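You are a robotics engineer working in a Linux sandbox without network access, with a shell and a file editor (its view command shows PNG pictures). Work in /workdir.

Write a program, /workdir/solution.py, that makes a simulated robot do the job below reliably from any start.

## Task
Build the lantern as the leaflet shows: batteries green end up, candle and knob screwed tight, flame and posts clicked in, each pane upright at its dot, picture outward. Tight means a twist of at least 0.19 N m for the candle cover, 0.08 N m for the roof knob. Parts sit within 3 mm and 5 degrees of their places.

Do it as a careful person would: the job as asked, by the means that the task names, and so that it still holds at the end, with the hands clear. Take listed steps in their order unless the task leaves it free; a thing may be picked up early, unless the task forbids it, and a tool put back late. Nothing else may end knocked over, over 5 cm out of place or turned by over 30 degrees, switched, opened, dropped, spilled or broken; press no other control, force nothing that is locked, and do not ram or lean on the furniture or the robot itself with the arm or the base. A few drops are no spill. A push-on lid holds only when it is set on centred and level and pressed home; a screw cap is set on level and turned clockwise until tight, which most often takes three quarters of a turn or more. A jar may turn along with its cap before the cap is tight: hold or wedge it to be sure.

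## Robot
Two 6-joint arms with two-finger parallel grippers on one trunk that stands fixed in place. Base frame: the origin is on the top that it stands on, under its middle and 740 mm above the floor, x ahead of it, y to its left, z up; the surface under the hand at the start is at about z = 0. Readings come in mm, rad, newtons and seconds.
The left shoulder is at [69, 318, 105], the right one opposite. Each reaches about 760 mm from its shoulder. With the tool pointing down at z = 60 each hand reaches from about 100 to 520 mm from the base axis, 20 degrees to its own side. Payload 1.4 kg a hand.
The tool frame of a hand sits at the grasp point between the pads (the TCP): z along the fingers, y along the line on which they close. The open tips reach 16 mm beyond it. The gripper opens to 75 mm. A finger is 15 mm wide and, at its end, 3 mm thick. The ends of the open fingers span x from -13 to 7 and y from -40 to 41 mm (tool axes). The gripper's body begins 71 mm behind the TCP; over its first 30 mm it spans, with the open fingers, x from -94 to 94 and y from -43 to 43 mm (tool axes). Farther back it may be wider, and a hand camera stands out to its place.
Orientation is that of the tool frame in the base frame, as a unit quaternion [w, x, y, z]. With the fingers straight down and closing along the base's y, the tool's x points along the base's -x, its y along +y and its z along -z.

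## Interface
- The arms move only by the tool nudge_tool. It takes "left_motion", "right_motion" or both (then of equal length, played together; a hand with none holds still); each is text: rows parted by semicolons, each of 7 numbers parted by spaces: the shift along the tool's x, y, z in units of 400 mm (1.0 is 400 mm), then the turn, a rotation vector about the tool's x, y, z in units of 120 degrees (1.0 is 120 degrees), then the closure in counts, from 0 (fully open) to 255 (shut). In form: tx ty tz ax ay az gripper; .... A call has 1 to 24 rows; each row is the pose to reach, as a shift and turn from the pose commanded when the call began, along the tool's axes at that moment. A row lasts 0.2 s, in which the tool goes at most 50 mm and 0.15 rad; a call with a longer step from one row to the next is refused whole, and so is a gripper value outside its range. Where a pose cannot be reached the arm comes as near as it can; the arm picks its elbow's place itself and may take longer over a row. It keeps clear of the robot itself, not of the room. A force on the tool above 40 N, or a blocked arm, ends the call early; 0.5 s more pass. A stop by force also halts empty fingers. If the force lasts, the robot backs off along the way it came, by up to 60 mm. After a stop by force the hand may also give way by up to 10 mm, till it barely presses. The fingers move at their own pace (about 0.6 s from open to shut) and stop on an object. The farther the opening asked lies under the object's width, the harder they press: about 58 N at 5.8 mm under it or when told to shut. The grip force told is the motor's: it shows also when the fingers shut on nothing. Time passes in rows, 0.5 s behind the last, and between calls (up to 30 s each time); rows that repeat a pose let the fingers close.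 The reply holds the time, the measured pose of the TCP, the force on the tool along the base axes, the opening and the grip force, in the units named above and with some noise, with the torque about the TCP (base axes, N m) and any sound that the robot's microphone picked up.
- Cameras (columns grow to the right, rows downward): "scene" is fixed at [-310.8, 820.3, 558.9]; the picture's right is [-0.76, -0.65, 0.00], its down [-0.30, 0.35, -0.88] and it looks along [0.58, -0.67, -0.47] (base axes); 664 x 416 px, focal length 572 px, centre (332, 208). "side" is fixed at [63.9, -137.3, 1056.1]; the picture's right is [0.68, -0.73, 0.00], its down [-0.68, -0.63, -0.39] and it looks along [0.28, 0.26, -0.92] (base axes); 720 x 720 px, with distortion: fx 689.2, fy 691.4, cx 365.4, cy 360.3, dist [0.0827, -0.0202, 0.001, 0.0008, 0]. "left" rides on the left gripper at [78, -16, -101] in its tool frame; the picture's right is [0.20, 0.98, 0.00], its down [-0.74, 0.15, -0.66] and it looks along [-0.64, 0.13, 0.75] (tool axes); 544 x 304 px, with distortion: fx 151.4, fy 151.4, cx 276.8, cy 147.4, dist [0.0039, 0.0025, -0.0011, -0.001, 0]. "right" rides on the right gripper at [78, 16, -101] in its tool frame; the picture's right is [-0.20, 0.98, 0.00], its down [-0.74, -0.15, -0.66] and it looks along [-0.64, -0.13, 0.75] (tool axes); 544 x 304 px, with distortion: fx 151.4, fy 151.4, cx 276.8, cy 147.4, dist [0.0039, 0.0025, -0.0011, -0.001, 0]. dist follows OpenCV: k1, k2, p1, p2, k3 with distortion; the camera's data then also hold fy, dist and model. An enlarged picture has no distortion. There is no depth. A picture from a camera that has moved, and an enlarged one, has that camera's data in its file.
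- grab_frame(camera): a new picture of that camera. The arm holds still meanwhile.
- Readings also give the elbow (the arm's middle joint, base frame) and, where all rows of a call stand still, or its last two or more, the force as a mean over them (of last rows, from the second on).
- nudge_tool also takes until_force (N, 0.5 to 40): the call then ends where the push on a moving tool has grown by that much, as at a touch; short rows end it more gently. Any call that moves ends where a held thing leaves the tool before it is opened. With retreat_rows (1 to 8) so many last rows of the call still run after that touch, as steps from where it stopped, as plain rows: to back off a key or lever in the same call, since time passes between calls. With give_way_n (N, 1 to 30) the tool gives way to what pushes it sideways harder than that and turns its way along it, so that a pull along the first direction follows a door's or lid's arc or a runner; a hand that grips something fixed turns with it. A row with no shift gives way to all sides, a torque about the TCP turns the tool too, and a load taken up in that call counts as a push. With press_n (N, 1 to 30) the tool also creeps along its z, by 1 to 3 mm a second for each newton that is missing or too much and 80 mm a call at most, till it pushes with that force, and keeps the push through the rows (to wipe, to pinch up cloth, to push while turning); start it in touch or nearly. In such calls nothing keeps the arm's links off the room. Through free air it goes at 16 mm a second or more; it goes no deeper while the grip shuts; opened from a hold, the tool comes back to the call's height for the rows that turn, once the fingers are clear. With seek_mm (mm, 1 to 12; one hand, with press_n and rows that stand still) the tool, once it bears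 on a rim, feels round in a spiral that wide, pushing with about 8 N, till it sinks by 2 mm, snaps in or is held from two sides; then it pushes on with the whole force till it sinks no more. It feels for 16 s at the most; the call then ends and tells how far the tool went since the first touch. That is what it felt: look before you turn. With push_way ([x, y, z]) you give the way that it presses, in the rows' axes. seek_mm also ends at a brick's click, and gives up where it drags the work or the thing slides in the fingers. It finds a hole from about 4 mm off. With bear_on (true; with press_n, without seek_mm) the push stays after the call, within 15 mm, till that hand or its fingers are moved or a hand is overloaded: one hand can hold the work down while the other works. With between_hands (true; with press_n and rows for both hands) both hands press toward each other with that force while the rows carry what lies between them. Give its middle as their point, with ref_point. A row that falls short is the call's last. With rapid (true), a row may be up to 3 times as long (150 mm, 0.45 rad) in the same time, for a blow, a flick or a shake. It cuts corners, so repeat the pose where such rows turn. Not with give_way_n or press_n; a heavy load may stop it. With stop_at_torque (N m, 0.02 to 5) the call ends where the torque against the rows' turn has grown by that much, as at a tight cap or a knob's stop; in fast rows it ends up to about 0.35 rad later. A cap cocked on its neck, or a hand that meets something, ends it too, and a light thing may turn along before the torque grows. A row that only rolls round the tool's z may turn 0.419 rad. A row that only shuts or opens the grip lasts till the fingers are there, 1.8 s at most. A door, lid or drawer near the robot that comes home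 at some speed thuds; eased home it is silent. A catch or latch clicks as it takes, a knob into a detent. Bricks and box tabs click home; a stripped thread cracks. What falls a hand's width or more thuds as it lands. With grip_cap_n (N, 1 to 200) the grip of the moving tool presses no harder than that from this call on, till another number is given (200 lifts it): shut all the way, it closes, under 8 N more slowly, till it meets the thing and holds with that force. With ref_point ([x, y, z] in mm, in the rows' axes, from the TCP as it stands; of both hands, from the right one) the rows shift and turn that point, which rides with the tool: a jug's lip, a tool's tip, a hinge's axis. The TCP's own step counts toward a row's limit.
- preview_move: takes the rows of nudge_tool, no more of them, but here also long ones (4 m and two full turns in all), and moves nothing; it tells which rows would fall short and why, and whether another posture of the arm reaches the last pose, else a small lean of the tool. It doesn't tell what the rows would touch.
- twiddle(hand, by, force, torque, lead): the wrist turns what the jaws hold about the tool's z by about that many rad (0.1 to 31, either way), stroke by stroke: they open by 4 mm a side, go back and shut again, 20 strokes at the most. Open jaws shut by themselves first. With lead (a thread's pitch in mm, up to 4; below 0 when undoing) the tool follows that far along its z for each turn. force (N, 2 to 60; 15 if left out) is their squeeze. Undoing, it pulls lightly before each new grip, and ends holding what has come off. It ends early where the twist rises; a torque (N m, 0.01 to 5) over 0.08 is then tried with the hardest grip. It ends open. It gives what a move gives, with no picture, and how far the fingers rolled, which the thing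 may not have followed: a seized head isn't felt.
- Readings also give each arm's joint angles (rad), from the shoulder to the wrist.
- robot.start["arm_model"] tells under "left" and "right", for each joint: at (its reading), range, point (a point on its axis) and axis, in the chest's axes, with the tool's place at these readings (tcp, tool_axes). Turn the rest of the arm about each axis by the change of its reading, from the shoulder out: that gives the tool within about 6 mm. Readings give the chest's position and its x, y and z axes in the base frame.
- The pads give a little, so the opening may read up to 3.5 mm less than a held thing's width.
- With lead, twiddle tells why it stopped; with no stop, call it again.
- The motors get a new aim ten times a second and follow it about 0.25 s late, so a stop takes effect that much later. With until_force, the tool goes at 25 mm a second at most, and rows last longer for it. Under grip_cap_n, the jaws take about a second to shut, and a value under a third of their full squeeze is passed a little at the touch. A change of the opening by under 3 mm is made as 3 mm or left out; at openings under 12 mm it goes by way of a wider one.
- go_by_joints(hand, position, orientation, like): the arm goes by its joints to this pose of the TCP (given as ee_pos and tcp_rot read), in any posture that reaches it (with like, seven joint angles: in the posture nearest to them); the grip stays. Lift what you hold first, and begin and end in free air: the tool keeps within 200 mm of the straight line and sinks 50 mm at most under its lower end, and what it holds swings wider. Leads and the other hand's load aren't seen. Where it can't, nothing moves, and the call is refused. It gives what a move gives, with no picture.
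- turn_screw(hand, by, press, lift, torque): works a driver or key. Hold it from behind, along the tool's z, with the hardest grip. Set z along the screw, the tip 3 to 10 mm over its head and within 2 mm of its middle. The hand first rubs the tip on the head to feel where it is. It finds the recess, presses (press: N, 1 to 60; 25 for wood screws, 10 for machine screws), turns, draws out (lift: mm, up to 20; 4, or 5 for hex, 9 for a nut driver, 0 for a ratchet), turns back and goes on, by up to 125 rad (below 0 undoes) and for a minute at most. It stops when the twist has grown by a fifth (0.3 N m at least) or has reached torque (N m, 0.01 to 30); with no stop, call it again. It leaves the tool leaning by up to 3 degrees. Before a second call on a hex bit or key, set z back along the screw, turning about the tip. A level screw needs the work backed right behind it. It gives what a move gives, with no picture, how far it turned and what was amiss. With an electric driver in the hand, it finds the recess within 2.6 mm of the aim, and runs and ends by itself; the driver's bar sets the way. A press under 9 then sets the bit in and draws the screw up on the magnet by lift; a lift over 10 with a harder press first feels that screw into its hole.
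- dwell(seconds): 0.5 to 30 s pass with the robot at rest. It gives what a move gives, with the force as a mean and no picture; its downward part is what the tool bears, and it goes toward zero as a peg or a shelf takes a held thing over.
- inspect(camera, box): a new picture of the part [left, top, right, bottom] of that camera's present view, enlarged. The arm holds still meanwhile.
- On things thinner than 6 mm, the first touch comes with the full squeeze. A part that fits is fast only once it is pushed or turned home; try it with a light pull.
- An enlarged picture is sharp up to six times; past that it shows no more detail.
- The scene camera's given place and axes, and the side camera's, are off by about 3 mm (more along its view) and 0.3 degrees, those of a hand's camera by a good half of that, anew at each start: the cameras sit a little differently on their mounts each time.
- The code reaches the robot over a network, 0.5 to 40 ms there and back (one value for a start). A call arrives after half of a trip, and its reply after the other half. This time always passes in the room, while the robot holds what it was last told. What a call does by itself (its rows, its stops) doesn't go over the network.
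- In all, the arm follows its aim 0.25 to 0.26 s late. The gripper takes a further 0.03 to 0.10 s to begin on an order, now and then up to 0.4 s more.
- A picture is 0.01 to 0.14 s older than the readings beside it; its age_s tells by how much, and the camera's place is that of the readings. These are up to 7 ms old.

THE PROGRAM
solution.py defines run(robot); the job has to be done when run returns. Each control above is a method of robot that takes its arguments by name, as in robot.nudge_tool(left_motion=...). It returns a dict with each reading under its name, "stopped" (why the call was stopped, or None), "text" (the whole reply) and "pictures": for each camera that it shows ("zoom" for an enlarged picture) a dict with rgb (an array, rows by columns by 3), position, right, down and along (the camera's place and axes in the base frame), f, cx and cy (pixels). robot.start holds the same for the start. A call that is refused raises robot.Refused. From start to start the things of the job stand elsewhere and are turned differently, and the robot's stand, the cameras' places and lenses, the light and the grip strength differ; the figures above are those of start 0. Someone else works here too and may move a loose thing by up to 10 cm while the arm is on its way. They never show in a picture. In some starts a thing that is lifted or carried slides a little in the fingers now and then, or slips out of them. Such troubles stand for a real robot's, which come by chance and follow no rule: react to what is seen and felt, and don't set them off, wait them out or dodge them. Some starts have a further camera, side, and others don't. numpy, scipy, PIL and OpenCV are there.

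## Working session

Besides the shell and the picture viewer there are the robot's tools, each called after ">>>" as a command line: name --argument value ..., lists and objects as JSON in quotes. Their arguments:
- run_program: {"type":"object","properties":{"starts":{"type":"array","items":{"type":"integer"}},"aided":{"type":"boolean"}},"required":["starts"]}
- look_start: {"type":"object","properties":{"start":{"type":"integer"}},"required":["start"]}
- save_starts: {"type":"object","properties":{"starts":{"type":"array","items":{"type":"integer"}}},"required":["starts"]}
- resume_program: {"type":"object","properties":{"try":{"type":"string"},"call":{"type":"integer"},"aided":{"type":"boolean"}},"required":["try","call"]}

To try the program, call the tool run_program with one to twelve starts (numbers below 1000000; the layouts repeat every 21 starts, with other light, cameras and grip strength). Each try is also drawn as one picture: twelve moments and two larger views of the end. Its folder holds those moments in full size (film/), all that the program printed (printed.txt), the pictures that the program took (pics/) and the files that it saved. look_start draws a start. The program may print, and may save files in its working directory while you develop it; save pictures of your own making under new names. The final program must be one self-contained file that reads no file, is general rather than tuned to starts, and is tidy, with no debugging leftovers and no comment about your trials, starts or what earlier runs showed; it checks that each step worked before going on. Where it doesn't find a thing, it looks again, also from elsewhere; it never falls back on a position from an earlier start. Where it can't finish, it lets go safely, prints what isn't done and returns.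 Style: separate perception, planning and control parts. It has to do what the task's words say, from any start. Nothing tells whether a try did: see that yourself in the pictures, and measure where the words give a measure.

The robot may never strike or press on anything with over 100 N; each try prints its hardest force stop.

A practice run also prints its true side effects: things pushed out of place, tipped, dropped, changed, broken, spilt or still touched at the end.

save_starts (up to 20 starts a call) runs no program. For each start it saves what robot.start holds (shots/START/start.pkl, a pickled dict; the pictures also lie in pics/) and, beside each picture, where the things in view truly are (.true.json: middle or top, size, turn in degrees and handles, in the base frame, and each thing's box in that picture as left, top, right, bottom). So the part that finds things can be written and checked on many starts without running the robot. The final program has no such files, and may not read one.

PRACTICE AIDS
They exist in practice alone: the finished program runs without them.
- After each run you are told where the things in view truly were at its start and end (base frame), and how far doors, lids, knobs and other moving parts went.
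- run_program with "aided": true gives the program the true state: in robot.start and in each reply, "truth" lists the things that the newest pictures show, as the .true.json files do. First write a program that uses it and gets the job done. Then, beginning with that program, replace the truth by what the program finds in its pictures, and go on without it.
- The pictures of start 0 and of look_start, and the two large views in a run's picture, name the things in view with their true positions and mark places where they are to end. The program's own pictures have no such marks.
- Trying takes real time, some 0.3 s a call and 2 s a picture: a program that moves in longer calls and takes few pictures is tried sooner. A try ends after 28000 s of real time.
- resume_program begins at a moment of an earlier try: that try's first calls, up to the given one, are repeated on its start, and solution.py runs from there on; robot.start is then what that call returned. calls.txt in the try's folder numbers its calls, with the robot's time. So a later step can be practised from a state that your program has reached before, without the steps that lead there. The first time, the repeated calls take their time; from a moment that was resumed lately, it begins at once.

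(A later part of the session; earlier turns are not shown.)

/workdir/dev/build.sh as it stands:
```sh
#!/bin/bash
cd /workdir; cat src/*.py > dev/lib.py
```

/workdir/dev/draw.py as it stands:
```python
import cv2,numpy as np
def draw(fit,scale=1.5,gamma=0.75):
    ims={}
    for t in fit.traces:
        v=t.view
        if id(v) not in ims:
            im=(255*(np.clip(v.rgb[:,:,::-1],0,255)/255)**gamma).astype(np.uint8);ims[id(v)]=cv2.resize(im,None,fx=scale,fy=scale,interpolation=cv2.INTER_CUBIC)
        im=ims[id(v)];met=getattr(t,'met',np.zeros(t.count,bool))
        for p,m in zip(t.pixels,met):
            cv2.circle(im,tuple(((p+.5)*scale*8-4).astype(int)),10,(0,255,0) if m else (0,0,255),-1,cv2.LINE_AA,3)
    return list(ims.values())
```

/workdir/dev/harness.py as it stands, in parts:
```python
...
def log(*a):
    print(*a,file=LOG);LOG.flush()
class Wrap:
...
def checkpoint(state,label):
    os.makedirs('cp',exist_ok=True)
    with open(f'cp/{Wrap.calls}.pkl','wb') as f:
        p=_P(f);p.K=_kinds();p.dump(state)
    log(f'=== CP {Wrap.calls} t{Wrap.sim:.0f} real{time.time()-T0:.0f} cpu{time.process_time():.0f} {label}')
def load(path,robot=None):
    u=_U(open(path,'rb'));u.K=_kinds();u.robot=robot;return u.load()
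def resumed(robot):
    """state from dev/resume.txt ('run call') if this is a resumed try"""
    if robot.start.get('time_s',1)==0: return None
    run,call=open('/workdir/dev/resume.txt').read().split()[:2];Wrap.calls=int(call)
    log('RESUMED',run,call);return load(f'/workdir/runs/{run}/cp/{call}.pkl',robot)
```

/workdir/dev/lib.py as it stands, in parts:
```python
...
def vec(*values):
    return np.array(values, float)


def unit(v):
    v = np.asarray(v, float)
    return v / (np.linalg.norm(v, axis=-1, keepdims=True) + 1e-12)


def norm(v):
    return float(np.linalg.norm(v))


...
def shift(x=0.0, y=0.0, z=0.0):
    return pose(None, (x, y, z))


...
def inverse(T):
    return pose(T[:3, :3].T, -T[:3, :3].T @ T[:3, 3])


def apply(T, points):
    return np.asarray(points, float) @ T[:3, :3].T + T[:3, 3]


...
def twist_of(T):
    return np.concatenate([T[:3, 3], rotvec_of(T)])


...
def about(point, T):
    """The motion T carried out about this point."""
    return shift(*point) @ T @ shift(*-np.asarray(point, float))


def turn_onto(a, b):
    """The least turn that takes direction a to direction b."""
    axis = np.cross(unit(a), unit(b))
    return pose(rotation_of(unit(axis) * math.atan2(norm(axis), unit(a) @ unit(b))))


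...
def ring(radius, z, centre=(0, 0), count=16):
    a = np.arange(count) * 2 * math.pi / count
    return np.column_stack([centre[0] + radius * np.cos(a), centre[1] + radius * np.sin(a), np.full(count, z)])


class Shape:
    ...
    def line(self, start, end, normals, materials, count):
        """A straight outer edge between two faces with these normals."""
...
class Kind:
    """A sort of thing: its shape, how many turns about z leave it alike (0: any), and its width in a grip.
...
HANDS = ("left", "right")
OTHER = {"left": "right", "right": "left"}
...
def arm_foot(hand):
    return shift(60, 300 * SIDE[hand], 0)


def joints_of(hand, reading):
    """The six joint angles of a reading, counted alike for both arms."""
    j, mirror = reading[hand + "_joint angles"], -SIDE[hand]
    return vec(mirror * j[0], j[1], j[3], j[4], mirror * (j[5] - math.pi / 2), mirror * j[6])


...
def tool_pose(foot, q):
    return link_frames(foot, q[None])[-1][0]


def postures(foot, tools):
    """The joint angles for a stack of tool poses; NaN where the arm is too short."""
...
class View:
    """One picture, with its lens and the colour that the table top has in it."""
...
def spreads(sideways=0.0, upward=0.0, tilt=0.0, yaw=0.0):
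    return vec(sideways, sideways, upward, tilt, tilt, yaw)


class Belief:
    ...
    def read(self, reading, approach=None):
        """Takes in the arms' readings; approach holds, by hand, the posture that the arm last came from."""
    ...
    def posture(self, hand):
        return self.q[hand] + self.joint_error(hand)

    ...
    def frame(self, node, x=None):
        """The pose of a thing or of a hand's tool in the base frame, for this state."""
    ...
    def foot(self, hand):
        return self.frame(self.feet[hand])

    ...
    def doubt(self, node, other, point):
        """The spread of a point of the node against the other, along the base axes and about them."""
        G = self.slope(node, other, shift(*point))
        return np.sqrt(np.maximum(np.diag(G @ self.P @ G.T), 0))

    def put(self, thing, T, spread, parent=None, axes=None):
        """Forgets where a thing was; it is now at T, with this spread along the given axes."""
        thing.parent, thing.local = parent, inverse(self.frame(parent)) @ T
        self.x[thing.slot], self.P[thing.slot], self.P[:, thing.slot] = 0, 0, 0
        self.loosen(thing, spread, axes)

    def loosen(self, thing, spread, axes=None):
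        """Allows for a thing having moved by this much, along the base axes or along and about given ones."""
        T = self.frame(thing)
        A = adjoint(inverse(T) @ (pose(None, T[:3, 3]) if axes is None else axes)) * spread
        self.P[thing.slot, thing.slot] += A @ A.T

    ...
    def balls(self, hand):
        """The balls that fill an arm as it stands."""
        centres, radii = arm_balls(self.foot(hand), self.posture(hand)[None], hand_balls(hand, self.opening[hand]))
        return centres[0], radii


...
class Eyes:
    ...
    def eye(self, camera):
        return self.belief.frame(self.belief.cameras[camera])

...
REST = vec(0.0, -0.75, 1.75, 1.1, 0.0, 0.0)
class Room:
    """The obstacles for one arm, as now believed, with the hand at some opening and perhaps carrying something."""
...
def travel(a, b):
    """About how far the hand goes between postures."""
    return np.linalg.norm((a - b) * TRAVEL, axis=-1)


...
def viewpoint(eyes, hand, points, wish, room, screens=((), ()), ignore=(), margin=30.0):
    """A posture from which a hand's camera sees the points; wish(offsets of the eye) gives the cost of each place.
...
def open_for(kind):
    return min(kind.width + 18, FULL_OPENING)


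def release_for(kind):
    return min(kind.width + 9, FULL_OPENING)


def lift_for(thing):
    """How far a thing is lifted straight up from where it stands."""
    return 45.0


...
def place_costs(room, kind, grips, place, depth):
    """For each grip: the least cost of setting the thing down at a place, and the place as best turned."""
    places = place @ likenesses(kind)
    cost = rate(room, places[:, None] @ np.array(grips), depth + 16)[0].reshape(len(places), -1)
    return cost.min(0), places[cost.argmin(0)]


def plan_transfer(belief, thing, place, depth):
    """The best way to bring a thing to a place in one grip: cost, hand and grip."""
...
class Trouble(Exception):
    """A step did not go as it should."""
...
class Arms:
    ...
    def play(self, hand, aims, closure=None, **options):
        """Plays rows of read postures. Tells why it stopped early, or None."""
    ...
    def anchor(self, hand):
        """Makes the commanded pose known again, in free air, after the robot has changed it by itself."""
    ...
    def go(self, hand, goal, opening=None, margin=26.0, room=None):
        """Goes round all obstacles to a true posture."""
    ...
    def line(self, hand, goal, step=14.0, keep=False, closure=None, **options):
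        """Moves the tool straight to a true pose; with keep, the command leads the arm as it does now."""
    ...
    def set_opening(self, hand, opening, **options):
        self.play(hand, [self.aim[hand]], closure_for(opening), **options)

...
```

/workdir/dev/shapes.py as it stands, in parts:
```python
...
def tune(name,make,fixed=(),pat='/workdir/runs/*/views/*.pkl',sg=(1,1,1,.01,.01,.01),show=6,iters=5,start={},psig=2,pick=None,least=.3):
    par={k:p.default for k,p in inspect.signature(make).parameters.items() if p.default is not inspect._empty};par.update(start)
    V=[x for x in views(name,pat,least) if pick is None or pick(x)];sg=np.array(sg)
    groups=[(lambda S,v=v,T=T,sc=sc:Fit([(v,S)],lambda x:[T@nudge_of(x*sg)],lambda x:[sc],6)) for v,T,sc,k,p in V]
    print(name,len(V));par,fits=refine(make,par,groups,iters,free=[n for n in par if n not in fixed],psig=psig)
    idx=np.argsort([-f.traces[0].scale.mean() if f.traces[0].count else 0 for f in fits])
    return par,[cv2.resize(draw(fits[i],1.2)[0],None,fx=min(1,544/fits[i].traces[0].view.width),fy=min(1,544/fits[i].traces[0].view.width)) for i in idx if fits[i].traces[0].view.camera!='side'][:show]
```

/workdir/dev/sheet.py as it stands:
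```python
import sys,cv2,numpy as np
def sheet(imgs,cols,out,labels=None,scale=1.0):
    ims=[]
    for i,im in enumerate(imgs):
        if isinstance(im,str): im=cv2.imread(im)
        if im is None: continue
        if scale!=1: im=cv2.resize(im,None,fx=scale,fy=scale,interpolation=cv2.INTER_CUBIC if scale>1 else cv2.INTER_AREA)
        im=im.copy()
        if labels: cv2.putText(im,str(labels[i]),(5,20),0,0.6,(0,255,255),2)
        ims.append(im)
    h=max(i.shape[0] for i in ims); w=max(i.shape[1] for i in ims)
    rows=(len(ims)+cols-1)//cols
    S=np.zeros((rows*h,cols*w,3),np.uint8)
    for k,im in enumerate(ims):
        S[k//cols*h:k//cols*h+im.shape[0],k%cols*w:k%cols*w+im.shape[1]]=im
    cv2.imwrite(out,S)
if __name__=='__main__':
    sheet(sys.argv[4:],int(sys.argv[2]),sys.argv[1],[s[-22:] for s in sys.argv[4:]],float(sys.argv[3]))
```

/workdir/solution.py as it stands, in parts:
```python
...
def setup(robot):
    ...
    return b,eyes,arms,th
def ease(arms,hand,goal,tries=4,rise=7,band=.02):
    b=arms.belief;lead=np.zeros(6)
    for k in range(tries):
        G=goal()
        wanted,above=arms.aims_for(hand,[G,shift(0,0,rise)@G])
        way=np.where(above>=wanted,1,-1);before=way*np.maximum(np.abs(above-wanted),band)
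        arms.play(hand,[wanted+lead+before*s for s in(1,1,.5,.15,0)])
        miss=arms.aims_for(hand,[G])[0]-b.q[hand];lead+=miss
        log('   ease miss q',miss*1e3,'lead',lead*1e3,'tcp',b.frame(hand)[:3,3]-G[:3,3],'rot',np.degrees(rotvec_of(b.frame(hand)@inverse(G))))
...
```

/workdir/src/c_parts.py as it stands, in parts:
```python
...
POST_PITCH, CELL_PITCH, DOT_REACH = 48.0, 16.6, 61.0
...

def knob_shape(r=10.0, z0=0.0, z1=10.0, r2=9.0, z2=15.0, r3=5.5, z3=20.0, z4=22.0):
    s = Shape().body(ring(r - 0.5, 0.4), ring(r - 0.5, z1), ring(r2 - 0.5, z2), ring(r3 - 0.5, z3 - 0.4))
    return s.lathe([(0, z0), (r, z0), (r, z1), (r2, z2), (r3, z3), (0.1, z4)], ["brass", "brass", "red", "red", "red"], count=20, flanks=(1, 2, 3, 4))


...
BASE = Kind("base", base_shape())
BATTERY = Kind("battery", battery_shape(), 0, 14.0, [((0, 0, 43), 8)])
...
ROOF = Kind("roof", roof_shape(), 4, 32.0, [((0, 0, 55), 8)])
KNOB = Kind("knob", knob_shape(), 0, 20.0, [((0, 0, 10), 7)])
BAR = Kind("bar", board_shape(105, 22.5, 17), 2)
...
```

View /workdir/view/a.png

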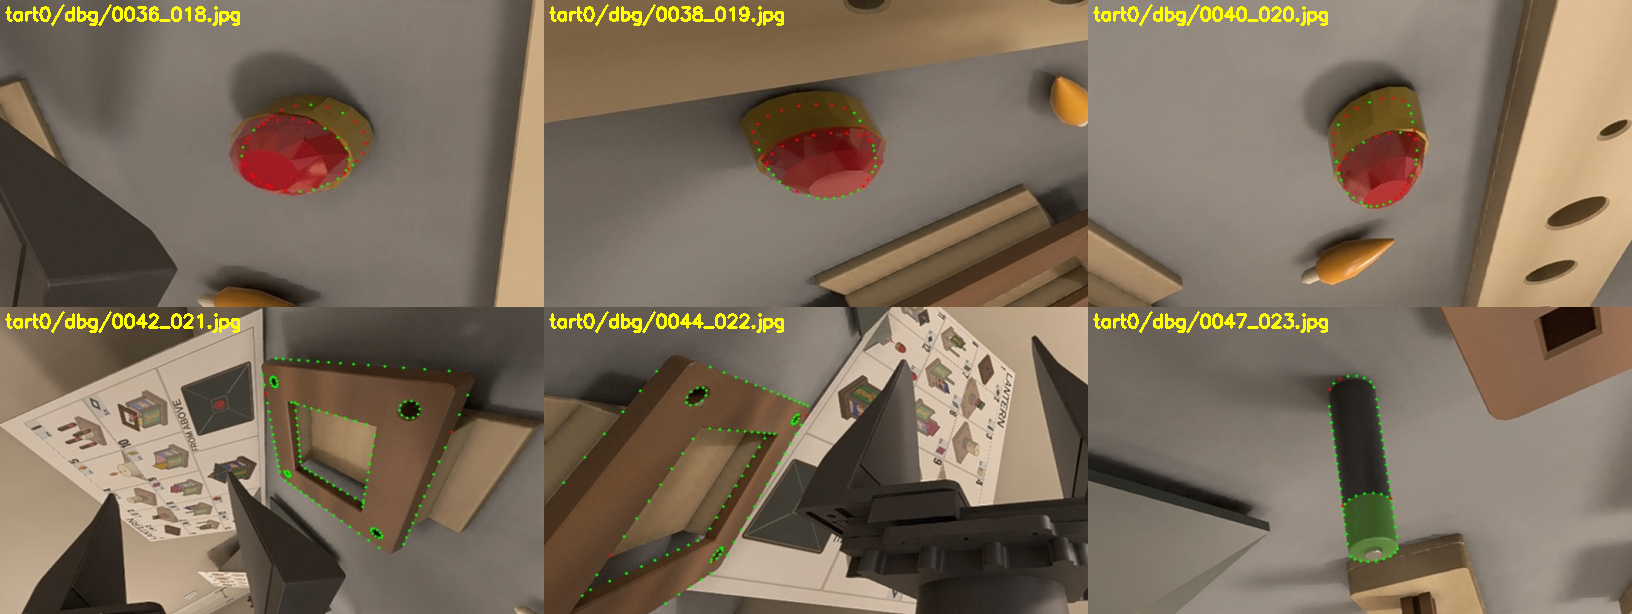

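```bash
cd /workdir && cat runs/012_start0/exp.txt | sed 's/  */ /g'; cd dev; python3 - <<'E'
from shapes import *
par,ims=tune('knob',knob_shape,fixed=('z0',),pat='/workdir/runs/011*/views/*.pkl',start=dict(r=12,z1=12,r2=10.5,z2=17,r3=6,z3=23,z4=23.5),sg=(2,2,2,.01,.01,.01),least=.2)
print({k:round(v,2) for k,v in par.items()});sheet(ims,3,'/workdir/view/a.png')
E
```

```text
0 cmd-q [ -2.05 7.84 -10.54 1.37 -6.61 -4.59] dq [0. 0. 0. 0. 0. 0.] tau [-0.23 0.61 1.63 1.27 0.1 -0.02] err [-1.2 -1.61 0.36]
((0, 0, 0), 1) cmd-q [-2.05 5.84 -8.54 1.37 -6.61 -4.59] dq [ 0. 2. -2. 0. 0. 0.] tau [ 0.06 0.35 0.93 0.74 -0.02 -0.02] err [-0.99 -1.24 0.05]
((0, 0, 0), 1) cmd-q [-2.05 5.84 -8.54 1.37 -6.61 -4.59] dq [0. 0. 0. 0. 0. 0.] tau [ 0.21 0.25 0.62 0.47 -0.06 -0.02] err [-0.99 -1.24 0.05]
((0, 0, 0), 1) cmd-q [-2.05 5.84 -8.54 1.37 -6.61 -4.59] dq [0. 0. 0. 0. 0. 0.] tau [-0.12 0.12 0.52 0.46 0.04 -0.03] err [-0.99 -1.24 0.05]
((0, 0, 0), 10) cmd-q [-2.05 5.84 -8.54 1.37 -6.61 -4.59] dq [0. 0. 0. 0. 0. 0.] tau [-0.11 0.24 0.64 0.5 0.05 -0.03] err [-0.99 -1.24 0.05]
((0, 0, 0), 10) cmd-q [-2.05 5.84 -8.54 1.37 -6.61 -4.59] dq [0. 0. 0. 0. 0. 0.] tau [ 0. 0.15 0.57 0.47 0.01 -0.02] err [-0.99 -1.24 0.05]
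((0, 0, -1), 1) cmd-q [-2.05 6.12 -5.01 2.56 -6.61 -4.59] dq [ 0. 0. 0. -5. 0. 0.] tau [-0.04 -0.3 -0.16 -0.01 0.02 0.02] err [-0.48 -0.35 1.72]
((0, 0, -1), 1) cmd-q [-4.05 6.41 -3.51 2.77 -6.61 -4.59] dq [ 2. 0. 2. -4. 0. 0.] tau [-0.3 0.33 1.66 1.43 0.08 -0.05] err [-1.27 0.53 2.48]
((0, 0, -1), 1) cmd-q [-2.05 4.72 -3.03 1.99 -6.61 -4.59] dq [-2. 2. 3. -3. 0. 0.] tau [-0.03 -0.4 0.25 0.43 0. -0.02] err [-0.33 -0.08 1.65]
((0, 0, -1), 1) cmd-q [-2.05 7.04 -4.58 2.21 -6.61 -4.59] dq [ 0. -2. 5. -4. 0. 0.] tau [-0.29 -0.2 -0.42 -0.29 0.09 -0.03] err [-0.47 -0.32 2.33]
((0, 0, -1), 1) cmd-q [-2.05 7.38 -5.16 3.45 -6.61 -4.59] dq [ 0. 0. 4. -5. 0. 0.] tau [ 0.56 -0.49 -0.52 -0.25 -0.17 0.01] err [-0.4 -0.2 2.46]
((0, 0, -1), 1) cmd-q [-2.05 7.74 -1.76 -0.31 -6.61 -4.59] dq [0. 0. 0. 0. 0. 0.] tau [ 0.4 -0.24 -0.3 -0.16 -0.13 0.02] err [-0.4 -0.2 3.46]
((0, 0, -1), 1) cmd-q [-2.05 8.11 -3.38 0.95 -6.61 -4.59] dq [ 0. 0. 5. -5. 0. 0.] tau [-0.24 0.17 0.09 0.02 0.08 -0.06] err [-0.45 -0.29 3.2 ]
((0, 0, -1), 1) cmd-q [-2.05 8.5 -2.03 -2.79 -6.61 -4.59] dq [0. 0. 2. 0. 0. 0.] tau [-0.12 -0.42 -0.32 -0.12 0.06 -0.01] err [-0.67 -0.68 3.43]
((0, 0, 0), 10) cmd-q [-2.05 8.5 -2.03 -2.79 -6.61 -4.59] dq [0. 0. 0. 0. 0. 0.] tau [ 0.21 -0.43 -0.46 -0.23 -0.05 -0.01] err [-0.67 -0.68 3.43]
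((0, 0, 0), 10) cmd-q [-2.05 8.5 -2.03 -2.79 -6.61 -4.59] dq [0. 0. 0. 0. 0. 0.] tau [ 0.09 -0.44 -0.44 -0.22 -0.01 0.02] err [-0.67 -0.68 3.43]
((1, 0, 0), 1) cmd-q [-1.87 8.68 -7.58 0.58 -7.86 -3.91] dq [-2. 2. 2. -2. 0. -2.] tau [ 0.03 -0.06 0.52 0.52 -0. 0.05] err [-0.66 -1.34 1.85]
((1, 0, 0), 1) cmd-q [ -1.68 9.88 -11.16 3.96 -7.1 -5.23] dq [-2. 1. 0. -2. -2. 0.] tau [ 0.16 1.18 2.74 2.02 -0.04 0.05] err [-0.78 -1.38 1.58]
((1, 0, 0), 1) cmd-q [ -2.49 13.09 -14.75 7.36 -8.34 -4.55] dq [-1. -1. 0. -2. 0. -2.] tau [ 0.32 0.04 0.51 0.46 -0.09 0.04] err [-1.01 -1.34 2.39]
((1, 0, 0), 1) cmd-q [ -2.29 10.32 -11.38 6.77 -7.58 -5.87] dq [-2. 5. -7. 2. -2. 0.] tau [ 0.12 -0.19 0.25 0.32 -0.02 0.02] err [-0.77 -0.77 2.11]
((1, 0, 0), 1) cmd-q [ -4.09 10.55 -15.02 8.19 -8.81 -6.18] dq [ 0. 2. 0. 0. 0. -1.] tau [-0.09 -0.08 0.48 0.47 0.08 0.02] err [-1.75 -0.81 1.03]
((1, 0, 0), 1) cmd-q [-1.89 7.8 -4.7 0.63 -1.04 -1.49] dq [ -4. 5. -14. 9. -9. -6.] tau [ 0.8 1.35 3.02 2.23 -0.21 0.15] err [-1.24 -0.23 2.51]
((1, 0, 0), 1) cmd-q [-2.68 7.06 -2.4 0.09 -1.27 -1.79] dq [-1. 3. -6. 2. -1. -1.] tau [-0.23 0.06 0.44 0.38 0.02 0.04] err [-1.41 0.32 2.93]
((1, 0, 0), 1) cmd-q [-2.47 9.34 -5.12 0.55 -0.5 -1.1 ] dq [-2. 0. -1. 1. -2. -2.] tau [-0.03 0.28 0.71 0.54 0.02 0.02] err [-1.63 -0.1 3.18]
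((0, 0, 8), 8) cmd-q [ -0.47 5.04 -10.15 5.88 -0.5 -1.1 ] dq [ -2. 2. -23. 25. 0. 0.] tau [-0.07 0. 0.36 0.34 0.03 0.02] err [-0.69 -0.72 -0.38]
((0, 0, -8), 8) cmd-q [-0.47 5.34 5.88 -8.45 1.5 0.9 ] dq [ 0. 2. 12. -16. -2. -2.] tau [ 0.45 0.08 0. -0.02 -0.11 0.06] err [-0.59 -0.06 4.04]
((0, 0, 8), 8) cmd-q [-0.47 3.04 -3.15 0.88 1.5 0.9 ] dq [ 0. 0. -19. 21. 0. 0.] tau [ 0.15 0.13 0.51 0.41 -0.05 0.06] err [-0.66 -0.18 0.56]
((0, 0, -8), 8) cmd-q [-0.47 5.34 -1.12 -3.45 1.5 0.9 ] dq [ 0. 0. 26. -26. 0. 0.] tau [ 0.02 -0.51 -0.67 -0.39 -0.04 -0.01] err [-0.86 -0.52 2.02]
((0, 0, 8), 8) cmd-q [-0.47 1.04 -6.15 3.88 1.5 0.9 ] dq [ 0. 2. -23. 23. 0. 0.] tau [ 0.44 0.09 0.43 0.36 -0.11 0.05] err [-0.68 -0.22 -1.28]
((0, 0, -8), 8) cmd-q [-0.47 3.34 3.88 -8.45 1.5 0.9 ] dq [ 0. 0. 18. -18. 0. 0.] tau [ 0.12 0.27 0.64 0.51 -0.05 0. ] err [-0.83 -0.46 2.19]
((0, 0, 8), 1) cmd-q [-0.47 1.04 -6.15 0.88 1.5 0.9 ] dq [ 0. 0. -18. 21. 0. 0.] tau [-0.08 0.74 0.87 0.5 0.02 0.04] err [-1. -0.75 -1.68]
((0, 0, -8), 1) cmd-q [ 1.53 3.34 -1.12 -6.45 1.5 0.9 ] dq [ -2. 0. 23. -23. 0. 0.] tau [ 0.48 -0.32 -0.12 0.05 -0.13 0.06] err [-0.21 -1.64 0.53]
((0, 0, 8), 1) cmd-q [ 1.53 1.04 -8.15 0.88 1.5 0.9 ] dq [ 0. 0. -21. 23. 0. 0.] tau [-0.12 0.61 0.89 0.56 0.04 0.03] err [-0.25 -1.7 -2.44]
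((0, 0, -8), 1) cmd-q [-0.47 3.34 -3.12 -3.45 1.5 0.9 ] dq [ 2. 0. 23. -26. 0. 0.] tau [ 0.1 -0.33 -0.51 -0.33 -0.02 -0.01] err [-1.1 -0.93 0.16]
((0, 0, 8), 1) cmd-q [ 1.53 1.04 -13.15 3.88 1.5 0.9 ] dq [ -2. 0. -18. 23. 0. 0.] tau [-0.23 0.84 1.02 0.59 0.07 -0.02] err [-0.49 -2.12 -3.97]
((0, 0, -8), 1) cmd-q [-0.47 5.34 -5.12 -1.45 1.5 0.9 ] dq [ 2. -2. 20. -25. 0. 0.] tau [-0.22 -1.04 -1.03 -0.53 0.05 -0.04] err [-1.11 -0.94 0.75]
((0, 0, 8), 2) cmd-q [-0.47 3.04 -6.15 2.88 1.5 0.9 ] dq [ 0. 0. -27. 26. 0. 0.] tau [ 0.01 0.25 0.71 0.55 -0.02 0.02] err [-0.78 -0.39 -0.33]
((0, 0, -8), 24) cmd-q [-0.47 3.34 1.88 -5.45 1.5 0.9 ] dq [ 0. 2. 20. -22. 0. 0.] tau [-0.13 -0.62 -0.94 -0.62 0.02 -0.01] err [-0.74 -0.32 1.82]
((0, 0, 8), 2) cmd-q [ 1.53 1.04 -8.15 2.88 1.5 2.9 ] dq [ -2. 0. -18. 22. 0. -2.] tau [-0.32 1.32 2.59 1.87 0.1 0. ] err [ 0.04 -1.39 -2.18]
((0, 0, -8), 24) cmd-q [ 1.53 3.34 3.88 -8.45 1.5 0.9 ] dq [ 0. 0. 16. -19. 0. 2.] tau [-0.47 -0.22 -0.43 -0.31 0.14 -0.05] err [ 0.15 -1.03 2.19]
((0, 0, 8), 2) cmd-q [ 1.53 3.04 -10.15 2.88 1.5 2.9 ] dq [ 0. -2. -14. 19. 0. -2.] tau [ 0.13 0.76 -0.1 -0.46 -0.03 0.04] err [-0.17 -1.75 -1.86]
((0, 0, -8), 24) cmd-q [ 1.53 3.34 1.88 -6.45 1.5 0.9 ] dq [ 0. 2. 16. -21. 0. 2.] tau [ 0.47 -0.54 -0.63 -0.36 -0.11 0.07] err [ 0.13 -1.07 1.68]
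((0, 0, 8), 4) cmd-q [ 1.53 1.04 -5.15 2.88 1.5 0.9 ] dq [ 0. 0. -21. 21. 0. 0.] tau [-0.17 0.41 0.45 0.24 0.06 0.02] err [ 0.3 -0.78 -1.03]
((0, 0, -8), 4) cmd-q [ 1.53 3.34 -3.12 -1.45 1.5 0.9 ] dq [ 0. 0. 26. -26. 0. 0.] tau [-0.46 -0.29 -0.57 -0.38 0.14 -0.04] err [ 0.08 -1.15 0.43]
((0, 0, 8), 4) cmd-q [-0.47 1.04 -8.15 3.88 1.5 0.9 ] dq [ 2. 0. -23. 25. 0. 0.] tau [ 0.05 -0.2 -0.97 -0.85 -0.01 -0.02] err [-0.9 -0.6 -2.05]
((0, 0, -8), 4) cmd-q [ 1.53 3.34 0.88 -5.45 1.5 2.9 ] dq [ -2. 0. 19. -21. 0. -2.] tau [ 0.47 -1.02 -2.16 -1.56 -0.11 0.05] err [ 0.2 -1.12 1.43]
knob 3
rms 2.04 sup 0.65 r=11.62(0.10) z1=12.48(0.26) r2=9.51(0.41) z2=17.85(0.83) r3=6.00(0.56) z3=22.38(0.56) z4=23.50(2.00)
rms 1.10 sup 0.83 r=11.48(0.09) z1=12.53(0.26) r2=9.59(0.53) z2=17.57(1.00) r3=6.07(0.53) z3=22.48(0.54) z4=23.50(2.00)
{'r': np.float64(11.48), 'z0': 0.0, 'z1': np.float64(12.53), 'r2': np.float64(9.59), 'z2': np.float64(17.57), 'r3': np.float64(6.07), 'z3': np.float64(22.48), 'z4': np.float64(23.5)}
```

View /workdir/view/a.png

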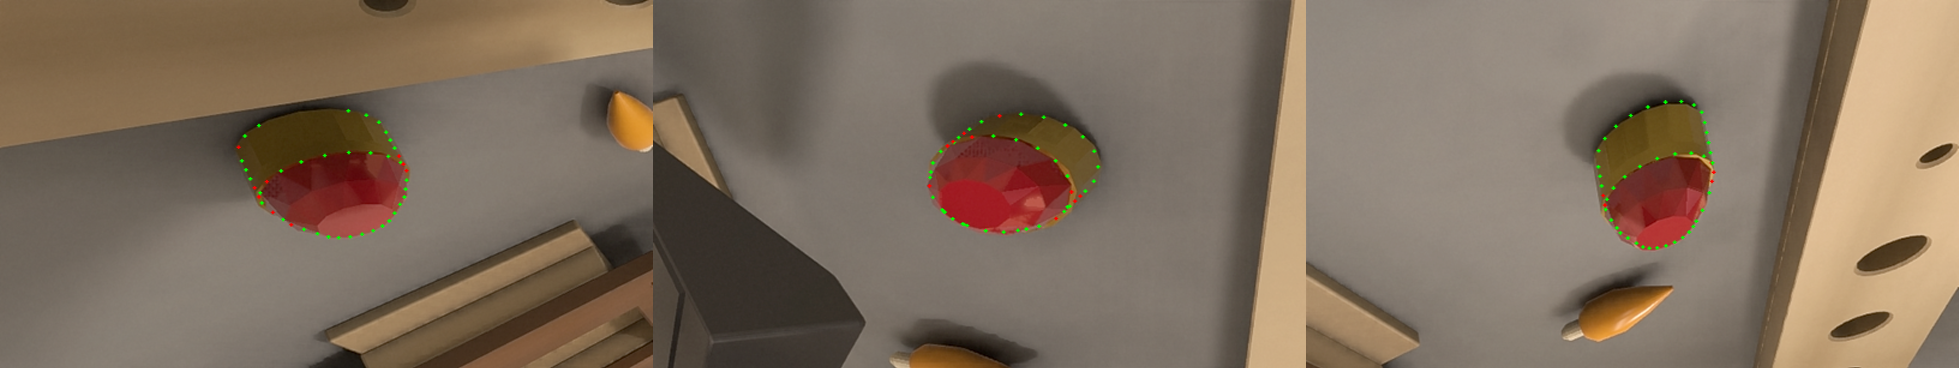

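```bash
cd /workdir && ls runs/006_start19 runs/007_start36 runs/005_start1 | grep -v zoom | head -30; head -c 1500 dev/cal1.py; cat runs/011_start0/calls.txt | sed -n '44,50p' | cut -c1-200
```

```text
runs/005_start1:
calls.txt
film
film.png
log.pkl
pics
printed.txt
solution.py

runs/006_start19:
calls.txt
film
film.png
log.pkl
pics
printed.txt
solution.py

runs/007_start36:
calls.txt
film
film.png
log.pkl
pics
printed.txt
solution.py
import sys,pickle,time; sys.path.insert(0,'/workdir/dev')
from lib import *
import k0
from draw import draw; from sheet import sheet
L=pickle.load(open(sys.argv[1],'rb'));B=standing(198,24,0,-100*DEG);S=base_shape();out=[];ims=[]
for l in L:
    vf=View(l['h'],l['p']);
    g=np.array([[x,y,0.] for x in range(60,500,10) for y in range(-450,300,10)]);px=vf.project(apply(inverse(vf.told),g));px=px[vf.inside(px)&(px[:,1]<130)]
    grey=np.log(np.median(sample(vf.rgb,px),0)+8)
    v=View(l['h'],l['z'],grey);sg=vec(8,8,8,.05,.05,.05);t=time.time()
    f=Fit([(v,S)],lambda x:[inverse(v.told@nudge_of(x*sg))@B],lambda x:[[]],6)
    C=v.told@nudge_of(f.x*sg);q=k0.canon(l['h'],l['r'][l['h']+'_joint angles'])
    print(l['h'][0],np.round(f.x[:3]*8,1),np.round(f.x[3:]*.05/DEG,1),f.counts,np.round(f.support,2),np.round(np.sqrt(np.diag(f.cov))[:3]*8,1),round(time.time()-t,2)) if len(out)%5==0 else 0
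    out.append((l['h'],q,v.told,C,f.cov*np.outer(sg,sg),f.support[0],l['r']));ims+=draw(f,1.2)
print(np.round([o[5] for o in out],2))
pickle.dump(out,open('/workdir/dev/cal1.pkl','wb'));sheet(ims[::7],3,'/workdir/view/a.png')
44 50.8 s inspect
45 54.1 s nudge_tool
46 58.5 s nudge_tool
47 58.6 s inspect
48 60.1 s nudge_tool
49 61.7 s nudge_tool
50 63.2 s nudge_tool
```

```bash
cd /workdir/dev && python3 - <<'E'
import pickle
from lib import *
np.set_printoptions(precision=2,suppress=True,linewidth=200)
L=pickle.load(open('/workdir/runs/006_start19/log.pkl','rb'))
for h in HANDS:
    R=[l['r'] for l in L if l['h']==h];J=np.array([r[h+'_joint angles'] for r in R])[:,[0,1,3,4,5,6]]
    print(h,len(J))
    for j in range(6):
        qs=np.arange(1.3,4,.00002)*1e-3;c=np.abs(np.exp(2j*np.pi*J[:,j][None]/qs[:,None]).mean(1));k=c.argmax();print(j,'%.5f'%(qs[k]*1e3),'%.2f'%c[k],'2pi/q %.1f'%(2*np.pi/qs[k]))
    E=np.array([tool_pose(arm_foot(h),joints_of(h,r))[:3,3]-r[h+'_ee_pos'] for r in R]);print(E.mean(0),E.std(0))
    M=np.array([twist_of(inverse(tool_pose(arm_foot(h),joints_of(h,l['r'])))@View(h,l['p']).told) for l in L if l['h']==h]);print(M.mean(0),M.std(0)*[1,1,1,1e3,1e3,1e3])
l=L[0]['p'];print({k:v for k,v in l.items() if k!='rgb'})
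E
```

```text
left 39
0 1.74484 0.56 2pi/q 3601.0
1 1.74512 0.62 2pi/q 3600.4
2 2.34158 0.55 2pi/q 2683.3
3 1.74584 0.48 2pi/q 3598.9
4 2.34144 0.63 2pi/q 2683.5
5 2.34154 0.54 2pi/q 2683.4
[ 0.01  0.01 -0.04] [0.2  0.2  0.26]
[  77.44  -15.69 -100.95   -0.6    -0.49    1.3 ] [0.14 0.15 0.21 1.49 1.42 0.92]
right 40
0 2.34164 0.51 2pi/q 2683.2
1 1.74530 0.59 2pi/q 3600.1
2 2.34252 0.60 2pi/q 2682.2
3 2.34200 0.48 2pi/q 2682.8
4 1.74522 0.64 2pi/q 3600.2
5 2.34172 0.58 2pi/q 2683.1
[ 0.02  0.01 -0.07] [0.2  0.16 0.28]
[  77.66   17.03 -101.64   -0.52   -0.63    1.69] [0.16 0.21 0.2  1.51 1.82 1.06]
{'position': array([122.2, 240.8, 259.1]), 'right': array([-0.11,  0.75, -0.65]), 'down': array([0.72, 0.52, 0.47]), 'along': array([ 0.69, -0.42, -0.59]), 'f': 151.4, 'cx': 276.8, 'cy': 147.4, 'fy': 151.4, 'dist': array([ 0.,  0., -0., -0.,  0.]), 'model': 'radial', 'age_s': 0.095}
```

```bash
cd /workdir && python3 - <<'E'
p='src/c_parts.py';s=open(p).read()
s=s.replace("def knob_shape(r=10.0, z0=0.0, z1=10.0, r2=9.0, z2=15.0, r3=5.5, z3=20.0, z4=22.0)","def knob_shape(r=11.5, z0=0.0, z1=12.5, r2=9.6, z2=17.6, r3=6.1, z3=22.6, z4=22.9)")
s=s.replace('KNOB = Kind("knob", knob_shape(), 0, 20.0, [((0, 0, 10), 7)])','KNOB = Kind("knob", knob_shape(), 0, 23.0, [((0, 0, 8.5), 6.5)], (15, 22, 29, 36))')
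open(p,'w').write(s)
E
cat > src/k_skills.py <<'E'


# ============================================================================
# Control: handling parts
# ============================================================================

def squeezed(T, tool, grip):
    """Where a thing at T ends when the fingers of this tool close on it."""
    across = tool[:3, 1]
    T = about(tool[:3, 3], turn_onto(T[:3, :3] @ grip[:3, 1], across)) @ T
    return shift(*across * ((tool[:3, 3] - apply(T, grip[:3, 3])) @ across)) @ T


class Worker:
    """Takes, carries and seats parts, looking before and after each move."""

    def __init__(self, belief, eyes, arms):
        self.belief, self.eyes, self.arms = belief, eyes, arms

    def outline(self, thing):
        return apply(self.belief.frame(thing), thing.kind.corners)

    def reach(self, hand, tool, opening=None):
        """Takes a hand to a pose, sending the other one away if it is in the way."""
        belief, mate = self.belief, OTHER[hand]
        goal = postures(belief.foot(hand), tool)[0]
        if np.isnan(goal).any():
            raise Trouble(f"out of the {hand} arm's reach")
        if travel(belief.posture(mate), REST) > 60:
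            self.arms.go(mate, REST)
        self.arms.go(hand, goal, opening)

    def watch(self, hand, point, things):
        """Brings the other hand's camera to look at a point from the side."""
        belief, mate = self.belief, OTHER[hand]
        own = unit((self.eyes.eye(hand)[:3, 3] - point)[:2])

        def wish(offsets):
            distance = np.linalg.norm(offsets, axis=1)
            return ((distance - 190) / 110) ** 2 + ((offsets[:, 2] / distance - 0.45) / 0.3) ** 2 + 1.5 * (unit(offsets[:, :2]) @ own) ** 2

        goal = viewpoint(self.eyes, mate, [point], wish, Room(belief, mate), belief.balls(hand), things, 35.0)
        if goal is not None:
            self.arms.go(mate, goal)

    def pick(self, thing, hand, grip):
        belief, eyes, arms, kind = self.belief, self.eyes, self.arms, thing.kind

        def tool(height):
            return shift(0, 0, height) @ belief.frame(thing) @ grip

        self.reach(hand, tool(45), open_for(kind))
        for height in (16, 0):
            eyes.look([hand], [thing], self.outline(thing))
            arms.line(hand, tool(height))
        eyes.look([hand], [thing], self.outline(thing))
        arms.set_opening(hand, 0)
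        belief.put(thing, squeezed(belief.frame(thing), belief.frame(hand), grip), vec(0.7, 0.15, 0.7, 0.01, 0.03, 0.01), hand,
                   belief.frame(hand) @ shift(0, 0, 6))
        arms.line(hand, shift(0, 0, lift_for(thing)) @ belief.frame(hand))
        eyes.look([hand], [thing], self.outline(thing))
E
dev/build.sh; python3 - <<'E'
s=open('/workdir/solution.py').read()
i=s.index("def ease(")
s=s[:i]+'''
def rel(b,t,S):
    T=inverse(S)@b.frame(t);return np.r_[T[:3,3],np.degrees(T[:2,2])]
def tr(robot,name): return [(t['centre'],t['tilt'],t['foot_top_z']) for t in robot.truth or [] if name in t['name']]
def run(robot):
    robot=harness.Wrap(robot);harness.SAVE['views']=True
    st=harness.resumed(robot)
    if st is None:
        st=setup(robot);checkpoint(st,'setup')
    b,eyes,arms,th=st;base=th[BASE][0];w=Worker(b,eyes,arms)
    for k,(t,x) in enumerate(zip(th[BATTERY],(0,-1,1))):
        local=shift(x*CELL_PITCH,0,24);depth=14
        c,h,g=plan_transfer(b,t,b.frame(base)@local,depth);log('plan',c,h,np.degrees(math.acos(-g[2,2])))
        w.pick(t,h,g);log('inhand',twist_of(t.local@g))
        c,P=place_costs(Room(b,h,release_for(t.kind),ignore=[t],other=REST),t.kind,[inverse(t.local)],b.frame(base)@local,depth);local=inverse(b.frame(base))@P[0]
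        seat=lambda z:b.frame(base)@local@shift(0,0,z)
        tool=lambda z:seat(z)@inverse(t.local)
        w.reach(h,tool(depth+14));mouth=seat(depth)[:3,3]
        pts=lambda:np.vstack([w.outline(t),mouth+ring(30,0)])
        def look(cams):
            for c in cams:
                eyes.look([c],[t,base],pts(),10);log('  ',c,rel(b,t,seat(depth)),'doubt',b.doubt(t,base,mouth)[:3])
        look([h]);w.watch(h,mouth,[t,base]);look([OTHER[h],'scene','side'])
        arms.line(h,tool(depth+5));look([h,OTHER[h]])
        if k==0:
            for z in(2,-1,-4,-7,-10,-13,-16,-19):
                arms.line(h,tool(depth+z),step=3);log('down',z,rel(b,t,seat(depth)))
            b.loosen(base,spreads(1,0,0,.02));b.loosen(t,spreads(.3,1,.02,0))
        else:
            arms.line(h,shift(0,2.5*k/2)@tool(depth+1.5));log('pre',rel(b,t,seat(depth)))
            down=(b.frame(h)[:3,:3].T@vec(0,0,-1)).tolist()
            arms.play(h,[arms.aim[h]]*3,press_n=10,seek_mm=4,push_way=down);log('seek',rel(b,t,seat(depth)))
            b.loosen(base,spreads(1,0,0,.02));b.loosen(t,spreads(.3,1,.02,0))
        look([h,OTHER[h],'scene','side']);log(tr(robot,'batt'),tr(robot,'base'))
        arms.set_opening(h,release_for(t.kind));b.put(t,seat(0),spreads(.3,1,.02,0),base)
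        arms.line(h,shift(0,0,35)@b.frame(h));look([h,OTHER[h],'side']);log(tr(robot,'batt'),tr(robot,'base'))
        arms.anchor(h);checkpoint(st,'battery')
'''
open('/workdir/solution.py','w').write(s)
E
```

```text
(no output)
```

>>> resume_program --try "011_start0" --call 45 --aided true

```text
start 0: the program ran to its end; ended at 167 s after 90 calls; force stops 0; side effects: none; picture: runs/013_start0/film.png
truly, at the start (base frame, mm): lantern base middle [221.0, 150.0, 19.0], turned -102.0 degrees; battery middle [282.0, -222.0, 25.0], turned -90.0 degrees; battery middle [339.0, 188.0, 25.0], turned -105.0 degrees; battery middle [167.0, 41.0, 25.0], turned -52.0 degrees; giraffe pane middle [173.0, 376.0, 60.0], turned -118.0 degrees; fish pane middle [304.0, 443.0, 60.0], turned -118.0 degrees; flower pane middle [234.0, 480.0, 60.0], turned -118.0 degrees; butterfly pane middle [248.0, 337.0, 60.0], turned -118.0 degrees; top frame middle [469.0, -102.0, 22.0], turned -74.0 degrees; lantern roof middle [475.0, 148.0, 35.0], turned -83.0 degrees; candle cover middle [103.0, -57.0, 31.0], turned -174.0 degrees; flame tip middle [330.0, -76.0, 6.0], turned 18.0 degrees; lantern post middle [463.0, 445.0, 71.0], turned -114.0 degrees; lantern post middle [443.0, 397.0, 71.0], turned -114.0 degrees; lantern post middle [422.0, 350.0, 71.0], turned -114.0 degrees; lantern post middle [401.0, 302.0, 71.0], turned -114.0 degrees
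truly, at the end (base frame, mm): lantern base middle [221.0, 150.0, 19.0], turned -102.0 degrees; battery middle [221.0, 151.0, 49.0], turned -28.0 degrees; battery middle [225.0, 166.0, 49.0], turned 1.0 degrees; battery middle [216.0, 123.0, 56.0], turned -85.0 degrees; giraffe pane middle [173.0, 376.0, 60.0], turned -118.0 degrees; fish pane middle [304.0, 443.0, 60.0], turned -118.0 degrees; flower pane middle [234.0, 480.0, 60.0], turned -118.0 degrees; butterfly pane middle [248.0, 337.0, 60.0], turned -118.0 degrees; top frame middle [469.0, -102.0, 22.0], turned -74.0 degrees; lantern roof middle [475.0, 148.0, 35.0], turned -83.0 degrees; candle cover middle [103.0, -57.0, 31.0], turned -174.0 degrees; flame tip middle [330.0, -76.0, 6.0], turned 18.0 degrees; lantern post middle [463.0, 445.0, 71.0], turned -114.0 degrees; lantern post middle [443.0, 397.0, 71.0], turned -114.0 degrees; lantern post middle [422.0, 350.0, 71.0], turned -114.0 degrees; lantern post middle [401.0, 302.0, 71.0], turned -114.0 degrees
```

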